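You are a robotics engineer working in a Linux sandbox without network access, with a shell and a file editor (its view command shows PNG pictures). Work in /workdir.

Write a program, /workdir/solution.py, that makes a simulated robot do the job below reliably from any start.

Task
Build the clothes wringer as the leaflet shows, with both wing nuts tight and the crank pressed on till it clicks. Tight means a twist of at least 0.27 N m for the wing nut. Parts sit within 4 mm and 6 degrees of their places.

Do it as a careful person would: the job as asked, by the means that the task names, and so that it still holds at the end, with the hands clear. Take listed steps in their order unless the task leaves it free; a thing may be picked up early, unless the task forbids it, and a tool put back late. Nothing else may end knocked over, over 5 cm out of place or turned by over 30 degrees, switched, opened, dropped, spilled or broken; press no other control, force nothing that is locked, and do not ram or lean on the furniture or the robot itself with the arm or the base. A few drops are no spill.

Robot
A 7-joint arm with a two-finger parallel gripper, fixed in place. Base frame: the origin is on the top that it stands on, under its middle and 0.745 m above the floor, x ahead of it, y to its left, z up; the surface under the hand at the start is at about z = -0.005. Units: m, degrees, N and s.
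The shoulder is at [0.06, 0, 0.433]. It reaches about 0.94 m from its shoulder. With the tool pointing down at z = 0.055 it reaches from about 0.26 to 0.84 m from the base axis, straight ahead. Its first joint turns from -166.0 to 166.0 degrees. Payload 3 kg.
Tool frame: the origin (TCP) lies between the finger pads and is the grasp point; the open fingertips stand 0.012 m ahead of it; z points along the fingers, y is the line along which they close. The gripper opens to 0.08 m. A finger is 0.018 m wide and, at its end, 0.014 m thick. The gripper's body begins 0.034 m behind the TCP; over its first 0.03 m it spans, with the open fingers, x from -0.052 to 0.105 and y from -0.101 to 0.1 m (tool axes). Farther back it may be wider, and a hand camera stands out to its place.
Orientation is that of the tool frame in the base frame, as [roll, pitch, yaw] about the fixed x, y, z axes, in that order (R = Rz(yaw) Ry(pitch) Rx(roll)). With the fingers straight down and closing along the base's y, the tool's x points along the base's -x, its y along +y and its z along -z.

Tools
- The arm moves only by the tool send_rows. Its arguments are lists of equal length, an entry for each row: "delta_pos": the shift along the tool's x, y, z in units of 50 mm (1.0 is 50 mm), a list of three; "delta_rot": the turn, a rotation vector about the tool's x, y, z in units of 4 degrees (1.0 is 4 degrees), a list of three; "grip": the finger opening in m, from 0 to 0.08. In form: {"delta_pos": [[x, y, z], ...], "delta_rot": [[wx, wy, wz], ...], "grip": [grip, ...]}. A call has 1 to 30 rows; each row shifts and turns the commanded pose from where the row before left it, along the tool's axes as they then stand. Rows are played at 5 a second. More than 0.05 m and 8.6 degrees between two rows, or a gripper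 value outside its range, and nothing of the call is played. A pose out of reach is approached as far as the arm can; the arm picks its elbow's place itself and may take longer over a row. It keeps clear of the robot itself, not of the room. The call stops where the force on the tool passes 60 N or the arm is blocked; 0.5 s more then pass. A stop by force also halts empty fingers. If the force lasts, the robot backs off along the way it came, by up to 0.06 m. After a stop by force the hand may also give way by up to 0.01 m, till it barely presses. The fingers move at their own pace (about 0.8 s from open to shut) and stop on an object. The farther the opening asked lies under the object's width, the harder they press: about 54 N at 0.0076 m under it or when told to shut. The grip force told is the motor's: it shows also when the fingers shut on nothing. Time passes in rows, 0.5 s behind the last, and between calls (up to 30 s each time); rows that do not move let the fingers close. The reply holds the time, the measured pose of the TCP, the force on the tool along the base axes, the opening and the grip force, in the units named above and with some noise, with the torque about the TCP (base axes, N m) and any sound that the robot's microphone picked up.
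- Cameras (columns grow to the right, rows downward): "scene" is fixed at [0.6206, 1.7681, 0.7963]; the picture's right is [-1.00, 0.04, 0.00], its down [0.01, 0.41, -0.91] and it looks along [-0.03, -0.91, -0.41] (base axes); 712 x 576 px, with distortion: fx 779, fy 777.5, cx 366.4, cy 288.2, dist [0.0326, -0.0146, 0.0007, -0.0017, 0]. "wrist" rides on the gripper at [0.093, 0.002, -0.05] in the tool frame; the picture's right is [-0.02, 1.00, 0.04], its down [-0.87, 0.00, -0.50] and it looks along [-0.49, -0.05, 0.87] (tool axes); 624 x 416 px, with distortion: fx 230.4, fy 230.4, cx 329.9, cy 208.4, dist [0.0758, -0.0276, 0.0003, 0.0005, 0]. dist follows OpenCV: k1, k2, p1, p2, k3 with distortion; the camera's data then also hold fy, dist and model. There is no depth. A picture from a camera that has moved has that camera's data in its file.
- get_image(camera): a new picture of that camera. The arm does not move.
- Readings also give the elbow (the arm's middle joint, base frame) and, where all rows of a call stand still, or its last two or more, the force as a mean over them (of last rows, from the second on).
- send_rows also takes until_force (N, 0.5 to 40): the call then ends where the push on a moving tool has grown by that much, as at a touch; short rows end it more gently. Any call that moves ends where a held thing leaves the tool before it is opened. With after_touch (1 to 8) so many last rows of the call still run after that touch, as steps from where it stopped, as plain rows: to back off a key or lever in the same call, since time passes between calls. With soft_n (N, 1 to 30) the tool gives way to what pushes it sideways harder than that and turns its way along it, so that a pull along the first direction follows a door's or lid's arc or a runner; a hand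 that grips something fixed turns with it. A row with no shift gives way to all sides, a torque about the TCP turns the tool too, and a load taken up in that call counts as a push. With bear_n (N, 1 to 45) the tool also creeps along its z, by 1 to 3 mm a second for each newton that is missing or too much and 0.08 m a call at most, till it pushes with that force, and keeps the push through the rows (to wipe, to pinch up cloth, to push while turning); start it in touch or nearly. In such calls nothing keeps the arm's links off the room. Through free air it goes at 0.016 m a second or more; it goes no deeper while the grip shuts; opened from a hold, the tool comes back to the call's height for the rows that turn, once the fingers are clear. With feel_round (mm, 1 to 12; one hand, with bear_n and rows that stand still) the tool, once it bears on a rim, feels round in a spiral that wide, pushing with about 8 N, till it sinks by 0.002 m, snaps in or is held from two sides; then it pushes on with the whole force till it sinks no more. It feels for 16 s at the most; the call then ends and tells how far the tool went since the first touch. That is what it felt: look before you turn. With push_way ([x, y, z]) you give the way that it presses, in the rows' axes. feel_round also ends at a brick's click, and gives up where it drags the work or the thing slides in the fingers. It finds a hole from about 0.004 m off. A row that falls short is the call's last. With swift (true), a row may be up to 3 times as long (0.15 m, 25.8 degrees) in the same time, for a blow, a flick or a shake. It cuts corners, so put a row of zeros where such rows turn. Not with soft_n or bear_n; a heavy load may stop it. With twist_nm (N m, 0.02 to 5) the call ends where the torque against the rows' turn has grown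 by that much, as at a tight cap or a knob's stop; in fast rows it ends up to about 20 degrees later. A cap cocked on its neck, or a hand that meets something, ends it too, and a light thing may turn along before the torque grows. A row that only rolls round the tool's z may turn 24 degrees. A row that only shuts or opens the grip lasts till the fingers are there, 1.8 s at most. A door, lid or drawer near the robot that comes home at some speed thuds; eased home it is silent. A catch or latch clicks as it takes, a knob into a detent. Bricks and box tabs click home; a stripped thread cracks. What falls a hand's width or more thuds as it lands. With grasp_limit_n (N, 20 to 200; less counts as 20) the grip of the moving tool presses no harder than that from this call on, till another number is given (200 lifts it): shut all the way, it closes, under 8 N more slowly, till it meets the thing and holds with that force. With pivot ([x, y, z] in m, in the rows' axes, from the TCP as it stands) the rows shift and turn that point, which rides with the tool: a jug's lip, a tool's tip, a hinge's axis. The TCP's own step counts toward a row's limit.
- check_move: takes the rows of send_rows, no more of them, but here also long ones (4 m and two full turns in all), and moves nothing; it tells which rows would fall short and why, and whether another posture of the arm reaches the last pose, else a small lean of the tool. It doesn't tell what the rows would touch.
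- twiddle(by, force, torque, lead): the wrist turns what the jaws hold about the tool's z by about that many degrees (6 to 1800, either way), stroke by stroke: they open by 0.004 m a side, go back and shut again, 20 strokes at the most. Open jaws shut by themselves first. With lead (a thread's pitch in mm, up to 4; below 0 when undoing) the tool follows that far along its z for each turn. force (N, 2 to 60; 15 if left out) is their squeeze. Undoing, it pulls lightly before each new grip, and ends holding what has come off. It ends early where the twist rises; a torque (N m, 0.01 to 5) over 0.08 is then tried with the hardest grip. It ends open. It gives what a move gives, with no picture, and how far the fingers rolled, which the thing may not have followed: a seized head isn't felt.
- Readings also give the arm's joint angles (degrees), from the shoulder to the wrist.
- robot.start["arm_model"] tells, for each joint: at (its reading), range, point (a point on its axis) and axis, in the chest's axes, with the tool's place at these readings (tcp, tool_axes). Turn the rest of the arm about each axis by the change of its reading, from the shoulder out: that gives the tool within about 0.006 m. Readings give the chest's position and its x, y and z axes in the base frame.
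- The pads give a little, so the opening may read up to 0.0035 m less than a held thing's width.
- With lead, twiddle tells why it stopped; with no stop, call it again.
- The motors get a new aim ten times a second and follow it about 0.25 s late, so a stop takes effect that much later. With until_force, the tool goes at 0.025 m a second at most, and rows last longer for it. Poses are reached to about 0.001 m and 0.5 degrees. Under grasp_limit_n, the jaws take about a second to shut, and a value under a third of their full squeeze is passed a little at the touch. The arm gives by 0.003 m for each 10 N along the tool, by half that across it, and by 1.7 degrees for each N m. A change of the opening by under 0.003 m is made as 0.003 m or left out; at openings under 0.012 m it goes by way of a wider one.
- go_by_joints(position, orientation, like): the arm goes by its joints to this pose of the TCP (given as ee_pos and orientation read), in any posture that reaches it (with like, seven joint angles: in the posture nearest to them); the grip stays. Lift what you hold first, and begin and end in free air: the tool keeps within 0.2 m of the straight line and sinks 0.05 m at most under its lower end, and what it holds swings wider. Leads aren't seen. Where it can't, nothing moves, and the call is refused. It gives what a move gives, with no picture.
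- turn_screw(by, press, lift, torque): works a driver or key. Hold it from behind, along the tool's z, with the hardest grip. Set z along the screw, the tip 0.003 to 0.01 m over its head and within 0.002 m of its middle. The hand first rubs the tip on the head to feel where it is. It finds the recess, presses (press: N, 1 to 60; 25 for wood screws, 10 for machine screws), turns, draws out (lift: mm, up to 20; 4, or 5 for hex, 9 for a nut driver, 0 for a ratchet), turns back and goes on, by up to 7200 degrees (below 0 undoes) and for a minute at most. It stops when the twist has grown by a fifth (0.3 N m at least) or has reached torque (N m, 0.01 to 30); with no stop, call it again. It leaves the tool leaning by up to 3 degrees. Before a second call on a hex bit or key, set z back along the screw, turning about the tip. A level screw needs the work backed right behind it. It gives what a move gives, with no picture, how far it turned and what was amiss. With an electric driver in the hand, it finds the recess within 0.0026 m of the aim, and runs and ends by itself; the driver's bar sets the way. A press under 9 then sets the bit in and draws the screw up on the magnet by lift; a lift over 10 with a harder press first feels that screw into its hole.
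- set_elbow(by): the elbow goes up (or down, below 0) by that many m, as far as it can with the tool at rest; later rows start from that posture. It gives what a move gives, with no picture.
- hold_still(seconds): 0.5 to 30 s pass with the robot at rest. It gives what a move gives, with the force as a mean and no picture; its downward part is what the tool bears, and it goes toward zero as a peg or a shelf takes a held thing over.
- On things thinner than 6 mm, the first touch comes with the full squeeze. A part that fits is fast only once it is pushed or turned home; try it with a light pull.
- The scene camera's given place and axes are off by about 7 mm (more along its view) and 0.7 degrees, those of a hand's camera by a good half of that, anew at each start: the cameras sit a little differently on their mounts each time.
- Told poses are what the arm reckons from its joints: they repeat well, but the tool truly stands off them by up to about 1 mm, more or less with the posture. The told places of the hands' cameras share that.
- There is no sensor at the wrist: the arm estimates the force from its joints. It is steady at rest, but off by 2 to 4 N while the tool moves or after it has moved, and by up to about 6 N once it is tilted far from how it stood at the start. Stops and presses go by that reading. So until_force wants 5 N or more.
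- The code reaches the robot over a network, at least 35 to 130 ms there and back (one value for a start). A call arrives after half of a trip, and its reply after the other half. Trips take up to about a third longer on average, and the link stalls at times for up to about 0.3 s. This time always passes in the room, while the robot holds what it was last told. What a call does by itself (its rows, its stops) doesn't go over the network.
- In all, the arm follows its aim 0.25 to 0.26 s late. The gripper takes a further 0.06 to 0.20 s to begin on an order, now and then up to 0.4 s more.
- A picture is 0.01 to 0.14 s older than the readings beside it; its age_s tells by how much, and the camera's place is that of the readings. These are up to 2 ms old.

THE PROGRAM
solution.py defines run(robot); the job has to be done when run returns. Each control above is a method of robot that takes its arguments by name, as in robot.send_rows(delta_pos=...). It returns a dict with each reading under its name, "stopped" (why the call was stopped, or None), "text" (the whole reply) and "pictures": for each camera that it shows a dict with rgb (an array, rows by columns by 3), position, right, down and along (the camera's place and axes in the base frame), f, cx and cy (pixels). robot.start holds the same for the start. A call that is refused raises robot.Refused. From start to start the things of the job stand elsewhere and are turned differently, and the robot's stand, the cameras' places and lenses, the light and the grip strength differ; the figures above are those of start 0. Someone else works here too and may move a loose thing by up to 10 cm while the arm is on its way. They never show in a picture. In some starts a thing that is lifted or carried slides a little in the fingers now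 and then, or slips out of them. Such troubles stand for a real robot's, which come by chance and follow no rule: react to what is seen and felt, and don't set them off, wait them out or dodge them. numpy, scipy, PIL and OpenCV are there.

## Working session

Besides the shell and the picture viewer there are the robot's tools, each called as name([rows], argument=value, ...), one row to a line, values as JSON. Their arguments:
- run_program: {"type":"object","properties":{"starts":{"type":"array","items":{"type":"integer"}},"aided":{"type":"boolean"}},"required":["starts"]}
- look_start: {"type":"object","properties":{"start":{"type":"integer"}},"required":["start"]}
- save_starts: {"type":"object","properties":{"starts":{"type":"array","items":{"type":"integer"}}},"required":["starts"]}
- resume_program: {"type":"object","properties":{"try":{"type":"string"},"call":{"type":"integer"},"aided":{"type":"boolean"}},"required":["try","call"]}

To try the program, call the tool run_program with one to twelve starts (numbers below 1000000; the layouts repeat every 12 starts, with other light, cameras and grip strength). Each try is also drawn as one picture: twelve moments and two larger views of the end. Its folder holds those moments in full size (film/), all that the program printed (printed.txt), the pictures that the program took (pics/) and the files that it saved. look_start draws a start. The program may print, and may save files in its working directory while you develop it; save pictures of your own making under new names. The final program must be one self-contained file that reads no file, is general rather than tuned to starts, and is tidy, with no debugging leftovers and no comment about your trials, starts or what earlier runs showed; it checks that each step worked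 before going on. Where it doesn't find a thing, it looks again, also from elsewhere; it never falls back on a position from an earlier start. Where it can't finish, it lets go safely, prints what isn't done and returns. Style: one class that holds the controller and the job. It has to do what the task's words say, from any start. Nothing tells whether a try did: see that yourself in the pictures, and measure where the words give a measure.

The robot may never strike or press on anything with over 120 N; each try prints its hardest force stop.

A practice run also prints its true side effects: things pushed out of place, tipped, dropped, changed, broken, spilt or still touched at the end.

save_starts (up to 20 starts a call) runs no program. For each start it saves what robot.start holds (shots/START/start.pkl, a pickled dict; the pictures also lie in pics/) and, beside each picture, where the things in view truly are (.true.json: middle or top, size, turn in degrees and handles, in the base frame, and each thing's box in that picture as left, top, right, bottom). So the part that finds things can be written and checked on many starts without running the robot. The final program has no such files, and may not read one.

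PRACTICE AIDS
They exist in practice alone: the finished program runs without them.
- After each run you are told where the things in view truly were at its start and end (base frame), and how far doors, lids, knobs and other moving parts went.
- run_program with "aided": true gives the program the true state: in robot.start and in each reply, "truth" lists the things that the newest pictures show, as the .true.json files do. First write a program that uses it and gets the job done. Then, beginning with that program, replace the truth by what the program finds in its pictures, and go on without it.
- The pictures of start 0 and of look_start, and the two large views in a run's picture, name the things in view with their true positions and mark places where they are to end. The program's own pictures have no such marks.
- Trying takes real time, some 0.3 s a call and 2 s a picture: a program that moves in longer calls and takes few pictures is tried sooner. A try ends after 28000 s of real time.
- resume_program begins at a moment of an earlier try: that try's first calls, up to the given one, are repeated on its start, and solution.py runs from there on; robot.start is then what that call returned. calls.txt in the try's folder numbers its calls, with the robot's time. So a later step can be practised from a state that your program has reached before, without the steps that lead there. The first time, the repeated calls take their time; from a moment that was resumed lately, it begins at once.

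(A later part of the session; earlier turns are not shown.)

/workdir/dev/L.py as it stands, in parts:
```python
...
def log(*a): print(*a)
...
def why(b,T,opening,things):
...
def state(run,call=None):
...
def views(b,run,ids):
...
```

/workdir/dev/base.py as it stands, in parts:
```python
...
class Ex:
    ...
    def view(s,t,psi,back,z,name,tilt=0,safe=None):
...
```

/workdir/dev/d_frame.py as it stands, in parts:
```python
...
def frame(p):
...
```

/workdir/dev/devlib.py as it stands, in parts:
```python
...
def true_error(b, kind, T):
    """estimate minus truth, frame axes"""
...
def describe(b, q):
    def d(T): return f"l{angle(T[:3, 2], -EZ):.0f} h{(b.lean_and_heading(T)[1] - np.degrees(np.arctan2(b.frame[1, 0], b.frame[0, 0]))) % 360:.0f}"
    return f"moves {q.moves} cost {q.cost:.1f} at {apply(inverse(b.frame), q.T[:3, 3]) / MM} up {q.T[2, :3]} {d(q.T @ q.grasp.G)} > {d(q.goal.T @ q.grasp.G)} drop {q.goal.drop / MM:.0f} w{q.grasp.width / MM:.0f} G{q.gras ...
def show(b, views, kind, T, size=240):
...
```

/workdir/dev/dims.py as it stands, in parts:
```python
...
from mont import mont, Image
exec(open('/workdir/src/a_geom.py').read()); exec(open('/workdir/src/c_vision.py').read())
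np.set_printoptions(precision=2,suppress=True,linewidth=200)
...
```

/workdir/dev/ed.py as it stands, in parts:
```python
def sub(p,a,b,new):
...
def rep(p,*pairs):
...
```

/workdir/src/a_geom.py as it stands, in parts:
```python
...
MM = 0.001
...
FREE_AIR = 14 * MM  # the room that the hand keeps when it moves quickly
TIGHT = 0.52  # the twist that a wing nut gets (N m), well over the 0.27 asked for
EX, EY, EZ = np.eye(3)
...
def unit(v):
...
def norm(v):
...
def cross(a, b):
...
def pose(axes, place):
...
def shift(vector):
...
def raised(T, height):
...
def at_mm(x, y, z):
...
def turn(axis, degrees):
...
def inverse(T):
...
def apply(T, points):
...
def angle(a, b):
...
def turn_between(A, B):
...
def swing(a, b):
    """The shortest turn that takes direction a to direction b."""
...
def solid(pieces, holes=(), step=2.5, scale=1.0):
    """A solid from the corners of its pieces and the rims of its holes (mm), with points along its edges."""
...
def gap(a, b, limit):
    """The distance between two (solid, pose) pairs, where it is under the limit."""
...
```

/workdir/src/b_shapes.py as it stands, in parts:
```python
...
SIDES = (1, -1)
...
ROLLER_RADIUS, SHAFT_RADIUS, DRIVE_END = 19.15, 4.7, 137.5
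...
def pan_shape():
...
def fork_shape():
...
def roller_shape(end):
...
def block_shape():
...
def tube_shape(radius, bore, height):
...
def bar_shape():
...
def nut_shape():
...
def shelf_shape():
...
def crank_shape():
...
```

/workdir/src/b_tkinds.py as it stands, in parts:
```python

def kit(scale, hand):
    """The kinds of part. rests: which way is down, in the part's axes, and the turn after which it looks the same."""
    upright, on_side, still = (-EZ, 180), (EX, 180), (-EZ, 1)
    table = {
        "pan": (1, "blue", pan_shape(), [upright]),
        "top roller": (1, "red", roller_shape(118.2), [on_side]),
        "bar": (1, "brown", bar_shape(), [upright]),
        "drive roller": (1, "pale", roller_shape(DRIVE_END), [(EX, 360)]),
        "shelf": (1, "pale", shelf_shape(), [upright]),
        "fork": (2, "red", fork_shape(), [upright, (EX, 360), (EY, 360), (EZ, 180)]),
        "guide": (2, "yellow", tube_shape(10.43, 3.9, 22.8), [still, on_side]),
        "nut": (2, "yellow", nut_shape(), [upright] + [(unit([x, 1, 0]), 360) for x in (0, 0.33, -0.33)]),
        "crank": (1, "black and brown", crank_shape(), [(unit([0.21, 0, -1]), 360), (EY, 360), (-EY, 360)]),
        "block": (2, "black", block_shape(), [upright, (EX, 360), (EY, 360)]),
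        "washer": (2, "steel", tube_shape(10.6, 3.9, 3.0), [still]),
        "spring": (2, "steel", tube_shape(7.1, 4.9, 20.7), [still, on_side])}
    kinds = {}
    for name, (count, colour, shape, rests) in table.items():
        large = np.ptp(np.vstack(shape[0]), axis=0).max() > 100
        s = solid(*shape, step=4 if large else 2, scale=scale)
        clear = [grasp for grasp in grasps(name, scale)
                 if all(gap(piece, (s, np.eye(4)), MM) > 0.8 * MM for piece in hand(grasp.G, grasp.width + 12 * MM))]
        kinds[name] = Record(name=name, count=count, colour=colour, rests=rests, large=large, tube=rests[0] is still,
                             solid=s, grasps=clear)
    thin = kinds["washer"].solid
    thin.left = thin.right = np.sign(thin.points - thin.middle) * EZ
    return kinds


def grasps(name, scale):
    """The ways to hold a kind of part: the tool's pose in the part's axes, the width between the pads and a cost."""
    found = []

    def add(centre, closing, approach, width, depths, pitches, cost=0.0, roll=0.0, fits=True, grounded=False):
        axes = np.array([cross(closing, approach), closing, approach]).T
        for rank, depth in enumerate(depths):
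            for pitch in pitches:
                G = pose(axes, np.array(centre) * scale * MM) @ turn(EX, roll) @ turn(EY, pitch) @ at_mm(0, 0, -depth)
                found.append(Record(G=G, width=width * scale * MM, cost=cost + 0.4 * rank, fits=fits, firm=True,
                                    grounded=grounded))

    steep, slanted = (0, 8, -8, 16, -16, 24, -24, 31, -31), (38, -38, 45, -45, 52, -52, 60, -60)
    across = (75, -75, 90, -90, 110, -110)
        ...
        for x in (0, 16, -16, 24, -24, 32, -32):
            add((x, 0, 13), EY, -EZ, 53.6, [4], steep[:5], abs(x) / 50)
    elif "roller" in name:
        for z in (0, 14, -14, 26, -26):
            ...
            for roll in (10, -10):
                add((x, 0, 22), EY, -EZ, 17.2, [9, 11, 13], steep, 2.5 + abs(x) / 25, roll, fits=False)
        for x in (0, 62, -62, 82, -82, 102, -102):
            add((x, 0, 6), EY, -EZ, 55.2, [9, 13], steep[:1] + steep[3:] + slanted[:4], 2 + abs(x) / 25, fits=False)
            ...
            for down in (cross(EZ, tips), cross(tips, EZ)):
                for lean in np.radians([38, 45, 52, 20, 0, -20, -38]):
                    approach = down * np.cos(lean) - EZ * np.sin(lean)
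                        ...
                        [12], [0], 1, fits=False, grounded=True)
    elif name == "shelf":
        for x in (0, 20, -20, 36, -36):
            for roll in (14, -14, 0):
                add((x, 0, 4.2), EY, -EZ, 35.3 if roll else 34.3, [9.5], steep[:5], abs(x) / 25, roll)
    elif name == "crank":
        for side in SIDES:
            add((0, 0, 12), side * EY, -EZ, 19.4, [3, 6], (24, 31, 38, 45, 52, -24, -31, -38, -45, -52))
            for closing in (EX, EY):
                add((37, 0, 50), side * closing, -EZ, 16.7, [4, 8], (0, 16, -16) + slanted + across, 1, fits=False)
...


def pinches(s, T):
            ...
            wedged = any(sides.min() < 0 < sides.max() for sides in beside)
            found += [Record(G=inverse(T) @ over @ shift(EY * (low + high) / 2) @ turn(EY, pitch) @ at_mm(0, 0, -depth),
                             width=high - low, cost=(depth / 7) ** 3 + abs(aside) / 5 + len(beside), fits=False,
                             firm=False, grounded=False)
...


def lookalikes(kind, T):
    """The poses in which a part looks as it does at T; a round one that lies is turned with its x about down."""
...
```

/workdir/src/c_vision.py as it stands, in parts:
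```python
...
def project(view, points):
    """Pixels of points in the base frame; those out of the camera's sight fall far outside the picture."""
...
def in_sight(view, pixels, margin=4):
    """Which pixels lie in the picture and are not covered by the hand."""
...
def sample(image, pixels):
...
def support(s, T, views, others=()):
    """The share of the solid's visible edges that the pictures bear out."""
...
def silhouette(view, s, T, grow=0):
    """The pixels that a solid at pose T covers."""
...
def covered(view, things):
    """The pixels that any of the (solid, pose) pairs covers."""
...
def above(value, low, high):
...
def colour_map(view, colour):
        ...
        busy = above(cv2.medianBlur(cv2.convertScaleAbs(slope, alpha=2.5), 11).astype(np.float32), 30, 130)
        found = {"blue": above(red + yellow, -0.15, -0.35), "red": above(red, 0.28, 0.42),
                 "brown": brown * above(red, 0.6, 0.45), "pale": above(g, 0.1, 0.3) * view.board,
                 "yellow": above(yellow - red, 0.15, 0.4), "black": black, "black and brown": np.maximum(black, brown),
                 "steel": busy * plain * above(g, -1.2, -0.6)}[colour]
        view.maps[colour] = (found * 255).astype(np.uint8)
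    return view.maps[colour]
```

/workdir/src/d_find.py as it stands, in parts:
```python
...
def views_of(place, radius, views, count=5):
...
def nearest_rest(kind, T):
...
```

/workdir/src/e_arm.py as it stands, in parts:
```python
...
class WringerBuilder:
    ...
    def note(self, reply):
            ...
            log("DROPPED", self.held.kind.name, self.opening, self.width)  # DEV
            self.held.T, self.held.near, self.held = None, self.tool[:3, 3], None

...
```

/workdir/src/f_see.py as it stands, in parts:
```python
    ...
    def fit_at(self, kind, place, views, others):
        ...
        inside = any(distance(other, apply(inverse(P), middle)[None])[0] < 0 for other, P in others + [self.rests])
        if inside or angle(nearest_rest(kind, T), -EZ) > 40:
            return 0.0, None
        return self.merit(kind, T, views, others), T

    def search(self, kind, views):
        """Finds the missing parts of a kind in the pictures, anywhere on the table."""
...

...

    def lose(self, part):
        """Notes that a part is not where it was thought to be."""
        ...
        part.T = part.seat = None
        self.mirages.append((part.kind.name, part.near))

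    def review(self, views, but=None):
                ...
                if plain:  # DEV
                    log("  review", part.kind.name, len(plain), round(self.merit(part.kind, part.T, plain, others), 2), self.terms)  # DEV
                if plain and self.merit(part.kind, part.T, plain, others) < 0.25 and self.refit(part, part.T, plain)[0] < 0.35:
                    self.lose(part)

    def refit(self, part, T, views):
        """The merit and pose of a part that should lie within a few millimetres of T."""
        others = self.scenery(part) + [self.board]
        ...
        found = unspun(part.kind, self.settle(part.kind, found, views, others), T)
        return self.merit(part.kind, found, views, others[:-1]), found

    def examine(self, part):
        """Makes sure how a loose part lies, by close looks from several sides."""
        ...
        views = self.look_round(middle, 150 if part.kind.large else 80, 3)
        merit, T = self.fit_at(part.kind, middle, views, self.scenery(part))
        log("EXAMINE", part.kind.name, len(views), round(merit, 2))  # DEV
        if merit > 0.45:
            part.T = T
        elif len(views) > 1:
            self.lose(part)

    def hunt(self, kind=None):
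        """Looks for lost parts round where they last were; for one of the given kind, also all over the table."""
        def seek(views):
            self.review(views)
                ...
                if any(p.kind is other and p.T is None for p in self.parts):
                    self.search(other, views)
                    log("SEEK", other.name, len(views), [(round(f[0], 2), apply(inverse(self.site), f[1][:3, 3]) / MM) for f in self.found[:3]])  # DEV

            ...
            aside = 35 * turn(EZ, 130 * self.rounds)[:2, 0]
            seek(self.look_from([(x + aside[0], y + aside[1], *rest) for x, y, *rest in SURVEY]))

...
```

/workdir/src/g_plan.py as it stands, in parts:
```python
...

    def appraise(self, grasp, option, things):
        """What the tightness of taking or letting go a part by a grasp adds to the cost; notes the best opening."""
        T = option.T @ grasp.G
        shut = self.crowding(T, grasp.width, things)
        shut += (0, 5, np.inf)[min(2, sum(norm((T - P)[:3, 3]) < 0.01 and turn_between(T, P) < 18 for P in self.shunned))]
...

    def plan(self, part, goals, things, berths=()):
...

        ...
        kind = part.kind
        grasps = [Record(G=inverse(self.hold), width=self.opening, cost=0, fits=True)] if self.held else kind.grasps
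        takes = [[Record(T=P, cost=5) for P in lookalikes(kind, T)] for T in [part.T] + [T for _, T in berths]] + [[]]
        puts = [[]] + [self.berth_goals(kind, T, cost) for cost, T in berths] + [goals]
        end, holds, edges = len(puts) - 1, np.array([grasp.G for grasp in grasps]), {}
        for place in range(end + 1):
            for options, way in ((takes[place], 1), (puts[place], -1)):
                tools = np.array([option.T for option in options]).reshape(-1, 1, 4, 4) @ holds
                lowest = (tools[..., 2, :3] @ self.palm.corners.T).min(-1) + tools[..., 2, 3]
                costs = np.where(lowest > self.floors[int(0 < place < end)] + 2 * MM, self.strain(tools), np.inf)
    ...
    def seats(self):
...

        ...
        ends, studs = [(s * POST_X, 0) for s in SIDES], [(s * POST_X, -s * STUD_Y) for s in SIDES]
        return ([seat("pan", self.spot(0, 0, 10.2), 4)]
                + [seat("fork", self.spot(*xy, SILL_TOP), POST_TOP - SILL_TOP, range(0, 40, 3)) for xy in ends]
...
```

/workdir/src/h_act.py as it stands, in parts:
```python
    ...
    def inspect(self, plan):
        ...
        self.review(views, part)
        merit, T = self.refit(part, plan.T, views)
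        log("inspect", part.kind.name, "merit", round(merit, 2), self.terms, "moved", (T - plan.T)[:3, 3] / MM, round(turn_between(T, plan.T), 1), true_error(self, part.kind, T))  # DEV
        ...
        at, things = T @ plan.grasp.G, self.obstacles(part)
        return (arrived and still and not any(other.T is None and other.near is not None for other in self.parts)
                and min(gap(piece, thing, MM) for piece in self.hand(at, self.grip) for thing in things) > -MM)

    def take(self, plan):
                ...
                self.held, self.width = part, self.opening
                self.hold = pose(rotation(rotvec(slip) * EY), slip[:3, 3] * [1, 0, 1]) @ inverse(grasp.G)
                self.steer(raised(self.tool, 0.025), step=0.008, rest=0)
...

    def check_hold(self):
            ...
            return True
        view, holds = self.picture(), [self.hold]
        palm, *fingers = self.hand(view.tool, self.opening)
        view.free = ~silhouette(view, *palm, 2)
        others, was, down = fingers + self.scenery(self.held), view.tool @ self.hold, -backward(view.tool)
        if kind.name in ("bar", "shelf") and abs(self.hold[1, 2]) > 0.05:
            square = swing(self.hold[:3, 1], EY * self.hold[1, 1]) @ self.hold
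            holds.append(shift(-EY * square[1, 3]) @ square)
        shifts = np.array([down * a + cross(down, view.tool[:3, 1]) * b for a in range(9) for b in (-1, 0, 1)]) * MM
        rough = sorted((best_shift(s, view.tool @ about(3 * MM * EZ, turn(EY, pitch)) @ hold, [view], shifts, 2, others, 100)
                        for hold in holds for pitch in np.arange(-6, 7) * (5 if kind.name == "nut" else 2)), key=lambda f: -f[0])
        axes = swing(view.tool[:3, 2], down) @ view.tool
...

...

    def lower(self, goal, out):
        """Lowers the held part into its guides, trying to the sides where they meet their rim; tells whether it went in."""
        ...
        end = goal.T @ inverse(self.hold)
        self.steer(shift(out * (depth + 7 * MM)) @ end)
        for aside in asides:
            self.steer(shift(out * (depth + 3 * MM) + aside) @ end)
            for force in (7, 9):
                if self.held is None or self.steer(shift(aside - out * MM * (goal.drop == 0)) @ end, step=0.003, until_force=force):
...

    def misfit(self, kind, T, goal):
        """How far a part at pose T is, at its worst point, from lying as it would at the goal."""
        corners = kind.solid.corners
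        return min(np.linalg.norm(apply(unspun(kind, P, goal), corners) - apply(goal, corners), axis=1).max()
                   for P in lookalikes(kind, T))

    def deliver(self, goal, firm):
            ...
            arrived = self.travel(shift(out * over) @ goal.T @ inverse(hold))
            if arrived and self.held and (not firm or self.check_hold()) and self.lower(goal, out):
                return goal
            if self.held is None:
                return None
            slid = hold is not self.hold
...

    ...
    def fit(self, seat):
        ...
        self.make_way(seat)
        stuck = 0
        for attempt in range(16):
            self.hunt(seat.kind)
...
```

View /workdir/v/a.png

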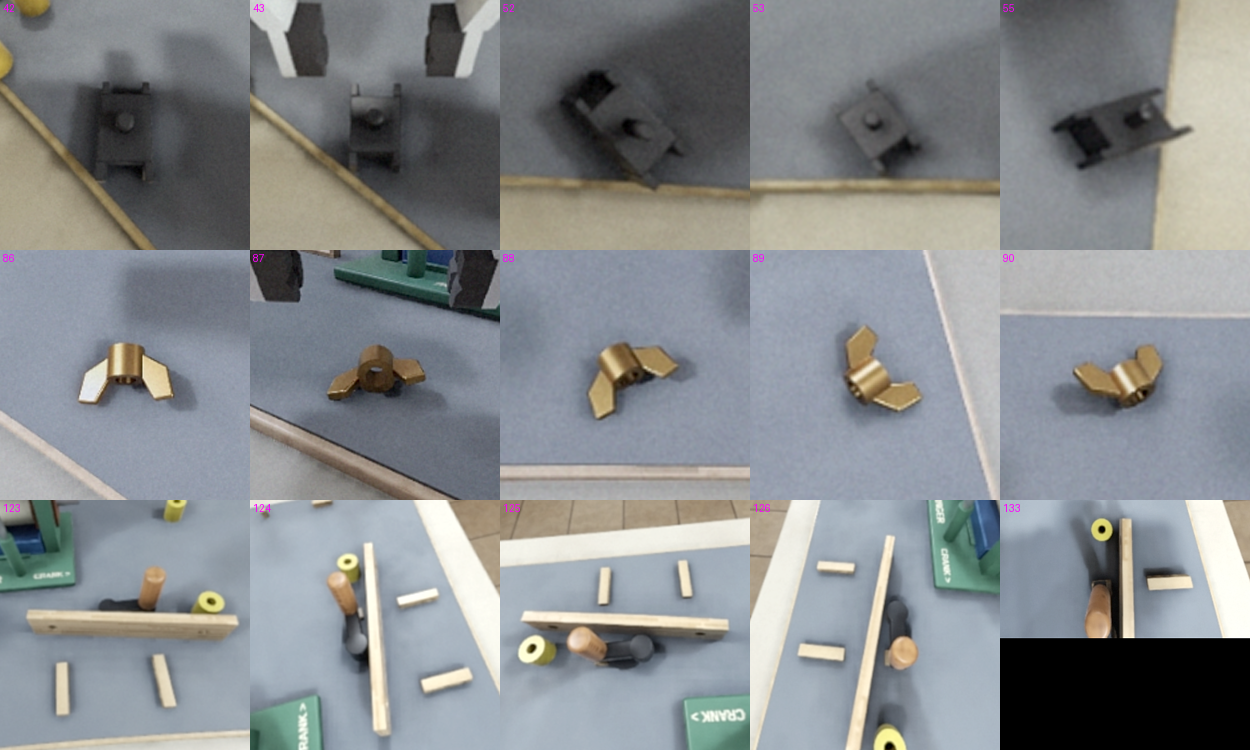

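```bash
cd /workdir && cat > /tmp/t.py <<'EOF'
import sys; sys.path.insert(0,'/workdir/dev')
from L import *
S={}
for d in sorted(glob.glob('runs/02[34]_start*')):
    run=d[5:]; b=state(run,29); V=views(b,run,range(1,15)); 
    for name,s,T,p in [(p.kind.name,p.kind.solid,p.T,p) for p in b.parts]+[('rests',*b.rests,None)]:
        A=[]
        for v in views_of(apply(T,s.middle),s.radius,V,4):
            m=silhouette(v,s,T)&v.free&~covered(v,b.scenery(p)); m=cv2.erode(m.astype(np.uint8),np.ones((3,3)))>0
            l=np.log(cv2.GaussianBlur(v.rgb.astype(np.float32),(0,0),.8)+8)[m]-v.grey; A.append(np.c_[l[:,0]-l[:,1],l[:,1]-l[:,2],l[:,1]])
        if A: S.setdefault(name,[]).append(np.median(np.vstack(A),0))
    v=V[7]; px=project(v,apply(b.site,np.array([[x,y,-10] for x in (440,460,480) for y in (0,30,60)])*MM)); l=np.log(np.median(sample(v.rgb,px[in_sight(v,px)]),0)+8)-v.grey; S.setdefault('table',[]).append([l[0]-l[1],l[1]-l[2],l[1]])
    S.setdefault('grey',[]).append([v.grey[0]-v.grey[1],v.grey[1]-v.grey[2],v.grey[1]])
for k,a in S.items(): a=np.array(a); print(f'{k:13s}',*[np.nanpercentile(c,[0,50,100]) for c in (a[:,0],a[:,1],a[:,2],a[:,1]-a[:,0])])
EOF
python /tmp/t.py; cat runs/02[34]_start*/log.txt | python -c "
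import sys,re,numpy as np,collections
D=collections.defaultdict(list)
for l in sys.stdin:
    m=re.match(r'inspect ([a-z ]+) merit (\S+) \((.*?)\)',l)
    if m: D[m[1]].append(tuple(map(float,m[3].split(','))))
for k,a in D.items(): a=sorted(a); print(k,len(a),'median',np.median(a,0),'low',str(a[:5]).replace(' ',''))
"
```

```text
pan 17 median [0.69 0.94 0.12] low [(0.23,0.25,0.42),(0.64,0.95,0.12),(0.65,0.9,0.39),(0.65,1.0,0.3),(0.66,0.89,0.26)]
fork 43 median [0.63 0.84 0.  ] low [(0.21,0.66,0.4),(0.55,0.86,0.0),(0.56,0.82,0.0),(0.57,0.77,0.0),(0.58,0.54,0.0)]
drive roller 14 median [0.55 0.72 0.01] low [(0.51,0.64,0.01),(0.52,0.38,0.01),(0.52,0.6,0.02),(0.52,0.62,0.01),(0.54,0.82,0.05)]
top roller 14 median [0.59 0.94 0.  ] low [(0.56,0.96,0.01),(0.56,0.98,0.0),(0.57,0.96,0.01),(0.57,0.98,0.0),(0.58,0.94,0.01)]
block 35 median [0.48 0.87 0.23] low [(0.19,0.7,0.32),(0.31,0.82,0.32),(0.32,0.93,0.6),(0.36,0.85,0.29),(0.38,0.99,0.42)]
spring 29 median [0.48 0.8  0.19] low [(0.37,0.83,0.19),(0.37,0.91,0.3),(0.41,0.76,0.13),(0.41,0.83,0.31),(0.43,0.71,0.12)]
bar 35 median [0.56 0.83 0.08] low [(0.13,0.53,0.37),(0.14,0.58,0.33),(0.18,0.65,0.41),(0.43,0.65,0.25),(0.48,0.74,0.01)]
washer 38 median [0.65  0.165 0.195] low [(0.58,0.23,0.26),(0.6,0.23,0.19),(0.6,0.27,0.26),(0.61,0.14,0.13),(0.61,0.15,0.14)]
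nut 51 median [0.57 0.69 0.  ] low [(0.09,0.48,0.29),(0.14,0.19,0.22),(0.41,0.77,0.0),(0.44,0.63,0.0),(0.45,0.63,0.0)]
shelf 25 median [0.78 0.67 0.01] low [(0.65,0.85,0.01),(0.69,0.62,0.03),(0.71,0.3,0.01),(0.71,0.6,0.01),(0.73,0.16,0.01)]
guide 13 median [0.7  0.87 0.  ] low [(0.02,0.0,0.0),(0.34,0.59,0.0),(0.62,0.92,0.0),(0.69,0.84,0.0),(0.69,0.97,0.0)]
crank 16 median [0.555 0.905 0.155] low [(0.37,0.98,0.44),(0.5,0.98,0.35),(0.51,0.93,0.24),(0.53,0.94,0.13),(0.53,0.97,0.21)]Traceback (most recent call last):
  File "/tmp/t.py", line 5, in <module>
    run=d[5:]; b=state(run,29); V=views(b,run,range(1,15));
                 ~~~~~^^^^^^^^
  File "/workdir/dev/L.py", line 91, in state
    b=WringerBuilder.__new__(WringerBuilder); b.__dict__.update(pickle.load(open(f,'rb'))[0]); F=b.frame; b.set_scene(b.site); b.frame=F; b.fixed[2]=b.stand=(b.stand[0],F)
                                                                            ~~~~^^^^^^^^
FileNotFoundError: [Errno 2] No such file or directory: '/workdir/runs/024_start1/states/0029.pkl'
```

```bash
cd /workdir && cat >> dev/L.py <<'EOF'
def first(run): return state(run,int(sorted(os.listdir(f'/workdir/runs/{run}/states'))[0][:4]))
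def nsurvey(run): return open(f'/workdir/runs/{run}/log.txt').read().split('== CHECK')[0].count('  shot')
exec('def describe'+open('/workdir/dev/devlib.py').read().split('def describe')[1].split('def show')[0])
EOF
sed -i 's/b=state(run,29); V=views(b,run,range(1,15))/b=first(run); V=views(b,run,range(1,nsurvey(run)+1))/' /tmp/t.py; python /tmp/t.py; grep -h "^inspect" runs/02[34]_start*/log.txt | grep -E "merit [-0-9.]* \(0\.(0|1|2|3[0-6])" | cut -c9-150
```

```text
pan           [-0.51 -0.32 -0.23] [-0.49 -0.43 -0.29] [-0.7  -0.35 -0.14] [-0.2  -0.11  0.1 ]
top roller    [0.55 0.71 0.77] [0.06 0.2  0.83] [-0.58 -0.36 -0.28] [-0.69 -0.5   0.1 ]
bar           [0.17 0.25 0.33] [0.19 0.31 0.57] [-0.43  0.15  0.24] [-0.12  0.08  0.34]
drive roller  [0.02 0.05 0.07] [0.07 0.12 0.19] [0.31 0.47 0.55] [0.02 0.06 0.15]
shelf         [0.1  0.14 0.15] [0.19 0.21 0.25] [0.26 0.39 0.54] [0.04 0.08 0.14]
fork          [0.39 0.51 0.6 ] [0.17 0.27 0.67] [-1.38 -1.   -0.4 ] [-0.37 -0.25  0.1 ]
guide         [0.07 0.15 0.29] [0.59 0.75 1.02] [-0.28  0.21  0.52] [0.45 0.6  0.86]
nut           [0.16 0.25 0.33] [0.47 0.7  1.28] [-0.47 -0.19  0.28] [0.24 0.46 1.05]
crank         [0.02 0.1  0.25] [-0.    0.05  0.26] [-0.84 -0.51 -0.42] [-0.1  -0.03  0.03]
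block         [0.   0.02 0.07] [-0.07 -0.01  0.03] [-1.48 -0.95 -0.72] [-0.09 -0.03  0.01]
washer        [0.02 0.05 0.09] [0.01 0.04 0.1 ] [0.24 0.38 0.48] [-0.04 -0.01  0.07]
spring        [0.02 0.04 0.07] [-0.01  0.03  0.06] [-0.1   0.05  0.19] [-0.04 -0.01  0.02]
rests         [0.09 0.14 0.2 ] [0.13 0.18 0.25] [-0.31 -0.01  0.23] [-0.05  0.04  0.1 ]
table         [0.04 0.07 0.1 ] [0.05 0.1  0.15] [0.28 0.47 0.61] [-0.02  0.02  0.08]
grey          [-0.16 -0.03  0.05] [-0.12 -0.05  0.05] [4.7  4.86 5.07] [-0.14 -0.01  0.16]
bar merit 0.24 (0.18, 0.65, 0.41) moved [0.9 0.8 2.5] 8.7 TRUE[5.1 6.5 3.1] tilt 6
bar merit 0.2 (0.14, 0.58, 0.33) moved [-3.3 -4.   1.7] 6.4 TRUE[-0.8 14.4  2.1] tilt 4
nut merit 0.14 (0.09, 0.48, 0.29) moved [ 2.2  5.  -0. ] 9.2 
nut merit 0.1 (0.14, 0.19, 0.22) moved [ 1.7 -2.4 -0.3] 17.9 
guide merit 0.48 (0.34, 0.59, 0.0) moved [ 0.1 -0.3  0. ] 0.0 TRUE[54.  84.4  0.6] tilt 0
guide merit 0.01 (0.02, 0.0, 0.0) moved [ 1.4  3.6 -0.1] 0.0 TRUE[54.7 80.6  0.6] tilt 0
bar merit 0.17 (0.13, 0.53, 0.37) moved [-4.   6.8  3. ] 14.6 TRUE[983.1  69.7 -15.7] tilt 0
pan merit 0.18 (0.23, 0.25, 0.42) moved [-4.3  2.   1.7] 2.1 TRUE[ 10.5 -46.2   0.4] tilt 0
block merit 0.43 (0.31, 0.82, 0.32) moved [ 1.1  4.9 -0.4] 3.6 TRUE[-2.   2.2  2.5] tilt 0
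block merit 0.5 (0.36, 0.85, 0.29) moved [-0.4  0.1 -0.1] 0.4 TRUE[-0.5 -0.4 -0.7] tilt 0
block merit 0.4 (0.32, 0.93, 0.6) moved [ 0.4  0.4 -0.1] 0.5 TRUE[-0.2  0.2 -0.7] tilt 0
fork merit 0.27 (0.21, 0.66, 0.4) moved [-1.4 -4.7 -0. ] 3.2 TRUE[-3.8  1.2  0. ] tilt 90
block merit 0.29 (0.19, 0.7, 0.32) moved [ 0.1  0.1 -0.2] 0.1 TRUE[-73.2 -19.9  -0.2] tilt 0
```

```bash
cd /workdir && cat > /tmp/e.py <<'EOF'
import sys; sys.path.insert(0,'/workdir/dev')
from ed import *
sub('src/b_tkinds.py', 'def kit(scale, hand):', '    steep, slanted =', '''def kit(scale, hand):
    """The kinds of part. rests: which way is down, in the part's axes, and the turn after which it looks the same.

    A large part lies as its first rest tells, unless it has fallen.
    """
    upright, on_side, still = (-EZ, 180), (EX, 180), (-EZ, 1)
    table = {
        "pan": (1, "blue", pan_shape(), [upright, (EZ, 180), (EY, 360), (EX, 360)]),
        "top roller": (1, "red", roller_shape(118.2), [on_side]),
        "bar": (1, "brown", bar_shape(), [upright, (EY, 360), (unit([0, 0.61, 0.79]), 360)]),
        "drive roller": (1, "pale", roller_shape(DRIVE_END), [(EX, 360)]),
        "shelf": (1, "pale", shelf_shape(), [upright, (EY, 180)]),
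        "fork": (2, "red", fork_shape(), [upright, (EX, 360), (EY, 360), (EZ, 180)]),
        "guide": (2, "yellow", tube_shape(10.43, 3.9, 22.8), [still, on_side]),
        "crank": (1, "black and brown", crank_shape(), [(unit([0.21, 0, -1]), 360), (EY, 360), (-EY, 360)]),
        "nut": (2, "brass", nut_shape(), [upright] + [(unit([x, 1, 0]), 360) for x in (0, 0.33, -0.33)]),
        "block": (2, "black", block_shape(), [upright, (EX, 360), (EY, 360)]),
        "washer": (2, "steel and pale", tube_shape(10.6, 3.9, 3.0), [still]),
        "spring": (2, "steel", tube_shape(7.1, 4.9, 20.7), [still, on_side])}
    kinds = {}
    for name, (count, colour, shape, rests) in table.items():
        large = np.ptp(np.vstack(shape[0]), axis=0).max() > 100
        s = solid(*shape, step=4 if large else 2, scale=scale)
        clear = [grasp for grasp in grasps(name, scale)
                 if all(gap(piece, (s, np.eye(4)), MM) > 0.8 * MM for piece in hand(grasp.G, grasp.width + 12 * MM))]
        kinds[name] = Record(name=name, count=count, colour=colour, rests=rests[:1] if large else rests, falls=rests,
                             large=large, tube=rests[0] is still, solid=s, grasps=clear)
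    thin = kinds["washer"].solid
    thin.left = thin.right = np.sign(thin.points - thin.middle) * EZ
    return kinds


def grasps(name, scale):
    """The ways to hold a kind of part.

    G is the tool's pose in the part's axes as the fingers close, and H once the part is lifted. fits: it may go into
    its seat so. firm: it sits in the fingers just so. grounded: the fingertips go down till they touch the table.
    """
    found = []

    def add(centre, closing, approach, width, depths, pitches, cost=0.0, roll=0.0, squares=False, **traits):
        base = pose(np.array([cross(closing, approach), closing, approach]).T, np.array(centre) * scale * MM)
        for rank, depth in enumerate(depths):
            for pitch in pitches:
                G, H = (base @ turn(EX, r) @ turn(EY, pitch) @ at_mm(0, 0, -depth) for r in (roll, 0 if squares else roll))
                found.append(Record(G=G, H=H, width=width * scale * MM, cost=cost + 0.4 * rank,
                                    **{"fits": True, "firm": True, "grounded": False, **traits}))

    def add_by_tips(lowest, closing, down, width, leans, cost, **traits):
        """Grasps in which the lowest corners of the fingertips close on a given point."""
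        for lean in leans:
            tipped = turn(closing, lean)[:3, :3]
            corner = 8.7 / scale * np.sign(lean) * (tipped @ cross(down, closing))
            add(lowest - corner, closing, tipped @ down, width, [12], [0], cost, fits=False, grounded=True, **traits)

''')
rep('src/b_tkinds.py', '''            add((x, 0, 13), EY, -EZ, 53.6, [4], steep[:5], abs(x) / 50)
''', '''            add((x, 0, 15), EY, -EZ, 53.6, [6.5], steep[:3], abs(x) / 50)
        add((74, 0, 10.4), EY, -EZ, 53.6, [6], slanted + (120, -120, 128, -128, 135, -135), 2, fits=False)
        for side in SIDES:
            add((0, -20, 10.4), side * EZ, EY, 20.8, [3], steep[:5], 2, fits=False)
''', '''2.5 + abs(x) / 25, roll, fits=False)
''', '''2.5 + abs(x) / 25, roll, True, fits=False)
            for roll in (14, -14, 20, -20, 25, -25):
                _, closing, up = turn(EX, roll)[:3, :3].T
                edge = np.array([x, -27.6 * np.sign(roll), 17.5 * abs(closing[2]) / scale + 0.7])
                reach = (np.array([x, 8.1 * np.sign(roll), 26.5]) - edge) @ closing
                add_by_tips(edge + closing * reach / 2, closing, -up, abs(reach), (0, 12, -12, 24, -24), abs(roll) / 3, firm=False)
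        for side in SIDES:
            for roll in (0, 18, -18, 26, -26):
                add((0, -20, 5.7), side * EZ, EY, 11.4 + abs(roll) / 8, [4], steep[:5], 2 + abs(roll) / 10, roll, True, fits=False)
''', '''abs(x) / 25, roll)
    elif name == "crank":''', '''abs(x) / 25, roll)
        for x in (0, 35, -35, 70, -70):
            for side in SIDES:
                add((x, -11, 4.2), side * EZ, EY, 8.4, [4], steep[:5], 1 + abs(x) / 25, fits=False)
    elif name == "crank":''',
 '''Record(G=inverse(T) @ over @ shift(EY * (low + high) / 2) @ turn(EY, pitch) @ at_mm(0, 0, -depth),
                             width''', '''Record(G=(G := inverse(T) @ over @ shift(EY * (low + high) / 2) @ turn(EY, pitch) @ at_mm(0, 0, -depth)),
                             H=G, width''')
sub('src/b_tkinds.py', '                for lean in np.radians([38, 45, 52, 20', '    elif name == "shelf":', '''                add_by_tips(EZ * 17.5 + down * (7.46 - 2 / scale), tips, down, 37.7 - 3 * abs(tips[1]),
                            (0, 20, -20) + slanted[:6], 1)
''')
rep('src/c_vision.py', '''        found = {"blue": above(red + yellow, -0.15, -0.35), "red": above(red, 0.28, 0.42),
                 "brown": brown * above(red, 0.6, 0.45), "pale": above(g, 0.1, 0.3) * view.board,
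                 "yellow": above(yellow - red, 0.15, 0.4), "black": black, "black and brown": np.maximum(black, brown),
                 "steel": busy * plain * above(g, -1.2, -0.6)}[colour]
''', '''        pale, steel = above(g, 0.1, 0.3) * view.board, busy * plain * above(g, -1.2, -0.6)
        found = {"blue": above(red + yellow, -0.15, -0.35), "red": above(red, 0.28, 0.42),
                 "brown": brown * above(red, 0.6, 0.45), "yellow": above(yellow - red, 0.15, 0.4),
                 "brass": above(yellow, 0.25, 0.45) * above(yellow - red, 0.05, 0.25),
                 "black": black, "black and brown": np.maximum(black, brown),
                 "pale": pale, "steel": steel, "steel and pale": np.maximum(steel, pale * above(red + yellow, 0.3, 0.2))}[colour]
''')
rep('src/e_arm.py', '''            self.held.T, self.held.near, self.held = None''', '''            self.held.kind.rests = self.held.kind.falls
            self.held.T, self.held.near, self.held = None''')
rep('src/g_plan.py', 'Record(G=inverse(self.hold), width', 'Record(G=inverse(self.hold), H=inverse(self.hold), width',
 'T = option.T @ grasp.G\n', 'T = option.T @ (grasp.H if hasattr(option, "seat") else grasp.G)\n',
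 '''        end, holds, edges = len(puts) - 1, np.array([grasp.G for grasp in grasps]), {}
''', '''        end, edges = len(puts) - 1, {}
''', '''                tools = np.array([option.T for option in options]).reshape(-1, 1, 4, 4) @ holds
''', '''                holds = np.array([grasp.G if way > 0 else grasp.H for grasp in grasps])
                tools = np.array([option.T for option in options]).reshape(-1, 1, 4, 4) @ holds
''', 'self.spot(0, 0, 10.2), 4)', 'self.spot(0, 0, 10.2), 5.5)')
sub('src/g_plan.py', '        s = kind.solid\n        floor = apply(T, s.corners)', '    def appraise(', '''        s, goals = kind.solid, []
        if kind.large:
            tilts, axes = (62,) * (len(kind.rests) > 1), [EX]
        else:
            tilts, axes = (8,) if s.half[2] > 0.02 else (9, 18), [EY] if kind.tube else [EY, EX]
        for P in lookalikes(kind, T):
            goals += [Record(T=raised(P, drop), rest=T, seat=None, drop=drop, cost=cost + drop / MM) for drop in (0, 3 * MM)]
            for tipped in [P @ turn(axis, side * tilt) for tilt in tilts for axis in axes for side in SIDES if T[2, 2] > 0.99]:
                corner = s.corners[apply(tipped, s.corners)[:, 2].argmin()]
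                goals.append(Record(T=shift(apply(P, corner) - apply(tipped, corner)) @ tipped, rest=T, seat=None, drop=0.0,
                                    cost=cost + min(turn_between(P, tipped) / 8, 3)))
        return goals

''')
# seeing
rep('src/f_see.py', '''        if inside or angle(nearest_rest(kind, T), -EZ) > 40:
''', '''        afloat = abs(min(gap((s, T), thing, 0.01) for thing in self.fixed[:4] + others)) > (7 if kind.large else 4.5) * MM
        if inside or afloat or angle(nearest_rest(kind, T), -EZ) > 40:
''')
sub('src/f_see.py', '    def search(self, kind, views):', '    def lose(', '''    def search(self, kind, views, leniency=0.0):
        """Finds the missing parts of a kind in the pictures, anywhere on the table; places that have misled count less."""
        def doubt(T):
            return 0.15 * sum(other is kind and norm(apply(T, kind.solid.middle) - place) < 8 * MM for other, place in self.mirages)

        others, count = self.scenery(), 3 if kind.large else 5 if kind.colour in ("red", "yellow") else 9
        found = [self.fit_at(kind, place, views, others) for place in self.likely_places(kind, views, others, count)]
        found = sorted(((merit - doubt(T), T) for merit, T in found if merit > 0.3), key=lambda f: -f[0])
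        self.found = list(found)  # DEV
        for part in self.parts:
            if part.kind is kind and part.T is None and found and found[0][0] > (0.58 if kind.large else 0.45) - leniency:
                part.T = found[0][1]
                middle = apply(part.T, kind.solid.middle)
                found = [f for f in found if norm(apply(f[1], kind.solid.middle) - middle) > 13 * MM]

    def look_round(self, place, height, count=4):
        """Pictures of a place from several sides, from that height over it or from as near there as the arm can."""
        over = np.r_[unit(place[:2]) * np.clip(norm(place[:2]), 0.42, 0.8), place[2]]
        x, y, z = apply(inverse(self.site), over) / MM
        stances = [next((T for up in range(0, 200, 25) for front in (0, 0.6 * up + 30)
                         if self.strain(T := self.stance(x, y - front, z + height + up, heading)) < 8 and self.room(T) >= FREE_AIR), None)
                   for heading in (190, 270, 350, 90, 230, 310)]
        now = self.lean_and_heading(self.aim)[1]
        stances = sorted([T for T in stances if T is not None][:count], key=lambda T: self.lean_and_heading(T)[1])
        if stances and now > np.mean([self.lean_and_heading(T)[1] for T in stances]):
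            stances.reverse()
        return [self.picture() for T in stances if self.travel(T)]

''')
rep('src/f_see.py', 'self.mirages.append((part.kind.name, part.near))', 'self.mirages.append((part.kind, part.near))',
 '''round(self.merit(part.kind, part.T, plain, others), 2), self.terms)  # DEV
                if plain and self.merit(part.kind, part.T, plain, others) < 0.25 and self.refit(part, part.T, plain)[0] < 0.35:
''', '''round(support(s, part.T, plain, others), 2))  # DEV
                if plain and support(s, part.T, plain, others) < SEEN and self.refit(part, part.T, plain)[0] < SEEN:
''', '"""The merit and pose of a part that should lie', '"""The support and pose of a part that should lie',
 '        return self.merit(part.kind, found, views, others[:-1]), found\n', '        return support(part.kind.solid, found, views, others), found\n',
 '''        merit, T = self.fit_at(part.kind, middle, views, self.scenery(part))
        log("EXAMINE", part.kind.name, len(views), round(merit, 2))  # DEV
        if merit > 0.45:
            part.T = T
        elif len(views) > 1:
            self.lose(part)
''', '''        log("EXAMINE", part.kind.name, len(views))  # DEV
        if len(views) > 1:
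            self.confirm(part, part.T, views)
''', '    def examine(self, part):', '''    def confirm(self, part, T, views):
        """Notes how a part lies that should be at T, by close pictures of it; tells whether they show it."""
        s, others = part.kind.solid, self.scenery(part) + [self.board]
        score, found = self.refit(part, T, views)
        log("inspect", part.kind.name, round(score, 2), [round(support(s, found, [v], others), 2) for v in views], "moved", (found - T)[:3, 3] / MM, round(turn_between(T, found), 1), true_error(self, part.kind, found))  # DEV
        other = self.fit_at(part.kind, apply(T, s.middle), views, others[:-1])[1] if score < 0.55 else None
        if other is not None and support(s, other, views, others) > score + 0.07:
            found = other
            log("wider", round(support(s, other, views, others), 2))  # DEV
        show(self, views, part.kind, found)  # DEV
        if support(s, found, views, others) < SEEN or support(s, found, views[-1:], others) < SEEN / 2:
            self.lose(part)
            return False
        part.T = found
        return True

    def examine(self, part):''',
 '''        def seek(views):''', '''        def seek(views, leniency=0.0):''', '''                    self.search(other, views)
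''', '''                    self.search(other, views, leniency * (other is kind))
''', '''for x, y, *rest in SURVEY]))''', '''for x, y, *rest in SURVEY]), 0.1 * self.rounds)''')
rep('src/a_geom.py', 'TIGHT = 0.52', 'SEEN = 0.27  # the share of its edges that the pictures must bear out for a part to count as there\nTIGHT = 0.52')
sub('src/h_act.py', '        merit, T = self.refit(part, plan.T, views)', '        return (arrived and still', '''        if not self.confirm(part, plan.T, views):
            return False
        still = norm((part.T - plan.T)[:3, 3]) < 6 * MM and turn_between(part.T, plan.T) < 10
        plan.T = part.T
        at, things = plan.T @ plan.grasp.G, self.obstacles(part)
''')
rep('src/h_act.py', 'slip[:3, 3] * [1, 0, 1]) @ inverse(grasp.G)', 'slip[:3, 3] * [1, 0, 1]) @ inverse(grasp.H)',
 '        view, holds = self.picture(), [self.hold]\n', '        view = self.picture()\n',
 '''        if kind.name in ("bar", "shelf") and abs(self.hold[1, 2]) > 0.05:
            square = swing(self.hold[:3, 1], EY * self.hold[1, 1]) @ self.hold
            holds.append(shift(-EY * square[1, 3]) @ square)
''', '', 'turn(EY, pitch)) @ hold, [view]', 'turn(EY, pitch)) @ self.hold, [view]', 'for hold in holds for pitch', 'for pitch',
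 '''        self.steer(shift(out * (depth + 7 * MM)) @ end)
        for aside in asides:
            self.steer(shift(out * (depth + 3 * MM) + aside) @ end)
''', '''        self.steer(shift(out * (depth + 7 * MM)) @ end)
        for aside in asides:
            self.steer(shift(out * (depth + 3 * MM) + aside) @ end)
''', '        stuck = 0\n', '        stuck = self.rounds = 0\n')
sub('src/h_act.py', '    def lower(self, goal, out):', '    def misfit(', '''    def lower(self, end, out):
        """Moves the tool against a direction to a pose, or till the held part is stopped; gives the way that is left."""
        for force in (7, 9):
            if not self.held or self.steer(end, step=0.003, until_force=force) or (self.tool - end)[:3, 3] @ out < 3 * MM:
                break
        return (self.tool - end)[:3, 3] @ out

    def insert(self, goal, out):
        """Lowers the held part into its guides, trying to the sides where it meets their rim; tells whether it went in."""
        kind, depth, beyond = self.held.kind, goal.seat.entry - goal.drop, MM * (goal.drop == 0)
        rings = ((0, 1), (1.2, 6), (2.4, 10))[:2 + goal.seat.missed]
        asides = [swing(EZ, out)[:3, :3] @ turn(EZ, a)[:3, 0] * radius * MM for radius, count in rings
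                  for a in np.arange(count) * 360 / count]
        end = goal.T @ inverse(self.hold)
        self.steer(shift(out * (depth + 7 * MM)) @ end)
        for aside in asides:
            self.steer(shift(out * (depth + 3 * MM) + aside) @ end)
            left = self.lower(shift(aside - out * beyond) @ end, out) - beyond
            if not self.held:
                return False
            log("left", round(left / MM, 1), "of", round(depth / MM, 1), aside @ self.frame[:3, :3] / MM, true_error(self, kind, self.tool @ self.hold))  # DEV
            inside = left < max(2.5 * MM, depth - self.bite(goal))
            steady = not (kind.large or not inside and not aside.any()) or self.check_hold()
            if inside and (steady or self.misfit(kind, self.tool @ self.hold, goal.T) < 5 * MM):
                return True
            self.steer(shift(out * (depth + (3 if steady else 14) * MM - left)) @ self.tool)
            if not steady:
                return False
        goal.seat.missed = True
        return False

''')
rep('src/h_act.py', '''            if arrived and self.held and (not firm or self.check_hold()) and self.lower(goal, out):
                return goal
            if self.held is None:
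''', '''            if arrived and self.held and (not firm or self.check_hold()):
                if not goal.seat:
                    self.lower(raised(goal.T, -MM) @ inverse(hold), EZ)
                if self.held and (not goal.seat or self.insert(goal, out)):
                    return goal
            if not self.held:
''')
EOF
python /tmp/e.py; sed -i 's/q.goal.T @ q.grasp.G/q.goal.T @ q.grasp.H/' dev/devlib.py; cat > /tmp/t2.py <<'EOF'
import sys; sys.path.insert(0,'/workdir/dev')
from L import *
for run,c,n in (('024_start0',213,9),('024_start7',268,9),('024_start11',237,9),('023_start9',202,9),('023_start5',345,13)):
    b=state(run,c); t=time.process_time(); q=b.plan_next(b.steps[n]); print(run,n,round(time.process_time()-t,1),q and describe(b,q), q and b.posture(q.T@q.grasp.G).spare)
    if not q:
        p=b.loose(b.kinds['bar'])[0]; print(p.T[:3,3],p.T[:3,0],p.T[:3,2]); R=sorted(((float(b.posture(T@g.G).spare),i,k) for i,g in enumerate(p.kind.grasps) for k,T in enumerate(lookalikes(p.kind,p.T))),reverse=True)
        for sp,i,k in [r for r in R if p.kind.grasps[r[1]].width>.0155][:24:2]: g=p.kind.grasps[i]; H=lookalikes(p.kind,p.T)[k]@g.G; print(round(sp/MM),round(g.width/MM),round(angle(H[:3,2],-EZ)),g.G[:3,3]/MM,why(b,H,g.width+.006,b.obstacles(p)))
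print({k.name:len(k.grasps) for k in b.kinds.values()})
EOF
python /tmp/t2.py
```

```text
024_start0 9 0.2 moves 2 cost 19.1 at [-421.94 -129.6    -3.18] up [0.03 0.16 0.99] l26 h280 > l28 h28 drop 0 w40 G[-30.99  11.79  23.84] PINCH 0.01586022012278665
024_start7 9 0.1 moves 2 cost 19.5 at [-442.53   -6.71   -2.64] up [0.05 0.04 1.  ] l15 h318 > l18 h188 drop 0 w39 G[26.89 11.29 22.72] PINCH 0.0051798687597053306
024_start11 9 0.2 moves 2 cost 20.8 at [-406.18  -22.91    0.55] up [ 0.03 -0.26  0.97] l22 h81 > l28 h8 drop 0 w39 G[ 30.46 -11.66  23.75] PINCH 0.018002952481062096
023_start9 9 0.2 moves 2 cost 18.1 at [-435.21  -41.75   -0.66] up [ 0.08 -0.    1.  ] l11 h322 > l8 h183 drop 0 w18 G[35.94  1.55 31.22]  0.0061133773804090685
023_start5 13 1.1 moves 3 cost 28.2 at [ 225.9  -258.22   -2.06] up [ 0.    1.   -0.02] l21 h152 > l20 h262 drop 0 w37 G[ 0.    8.91 13.16]  0.09962269325148854
{'pan': 39, 'top roller': 66, 'bar': 565, 'drive roller': 63, 'shelf': 125, 'fork': 104, 'guide': 56, 'crank': 164, 'nut': 118, 'block': 160, 'washer': 9, 'spring': 73}
```

```bash
cd /workdir && ls && cat mk.sh && wc -l src/*.py dev/*.py && ./mk.sh run_main && python -c "import solution; print('ok')" && cat dev/run_main.py && ls runs | tail -20
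```

```text
dev
mk.sh
pics
runs
shots
solution.py
src
start0
v
#!/bin/bash
# mk.sh [run file] [resume state]
cd /workdir; cat src/*.py dev/devlib.py dev/${1:-run_main}.py > solution.py; [ -n "$2" ] && ls /workdir/runs/$2/states/$(printf %04d $3).pkl > dev/resume.txt; python -c "import ast;ast.parse(open('solution.py').read())"
   191 src/a_geom.py
   125 src/b_shapes.py
   167 src/b_tkinds.py
   225 src/c_vision.py
    85 src/d_find.py
   137 src/e_arm.py
   265 src/f_see.py
   257 src/g_plan.py
   347 src/h_act.py
   106 dev/L.py
    89 dev/base.py
    54 dev/cal.py
    12 dev/d_bar.py
    21 dev/d_frame.py
    13 dev/d_hand.py
    16 dev/d_mat.py
    31 dev/d_pad.py
    64 dev/d_parts.py
    14 dev/d_ped.py
    62 dev/devlib.py
    52 dev/dims.py
     7 dev/e1.py
    17 dev/e2.py
     7 dev/ed.py
    12 dev/ld.py
    13 dev/mont.py
    15 dev/run_main.py
    21 dev/run_x.py
    17 dev/t.py
    18 dev/t_cal.py
    33 dev/t_cal2.py
    10 dev/t_find.py
    12 dev/t_find0.py
    21 dev/t_plan.py
     5 dev/t_stat.py
     8 dev/tiles.py
  2549 total
ok
def run(robot):
    b, label = restore(robot)
    try:
        if label is None:
            b.survey()
            log('missing', [p.kind.name for p in b.parts if p.T is None])
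        for n, seat in enumerate(b.steps):
            if not seat.done:
                checkpoint(b, n)
                seat.done = b.fit(seat)
                if not seat.done: print('FAILED', n, seat.kind.name); break
        checkpoint(b, 18)
        b.withdraw()
    except Exception:
        log(traceback.format_exc()); print(traceback.format_exc()[-500:])
021_start2
022_start0
022_start12
022_start21
022_start9
023_start0
023_start2
023_start5
023_start9
024_start0
024_start1
024_start10
024_start11
024_start14
024_start3
024_start4
024_start6
024_start7
024_start8
x
```

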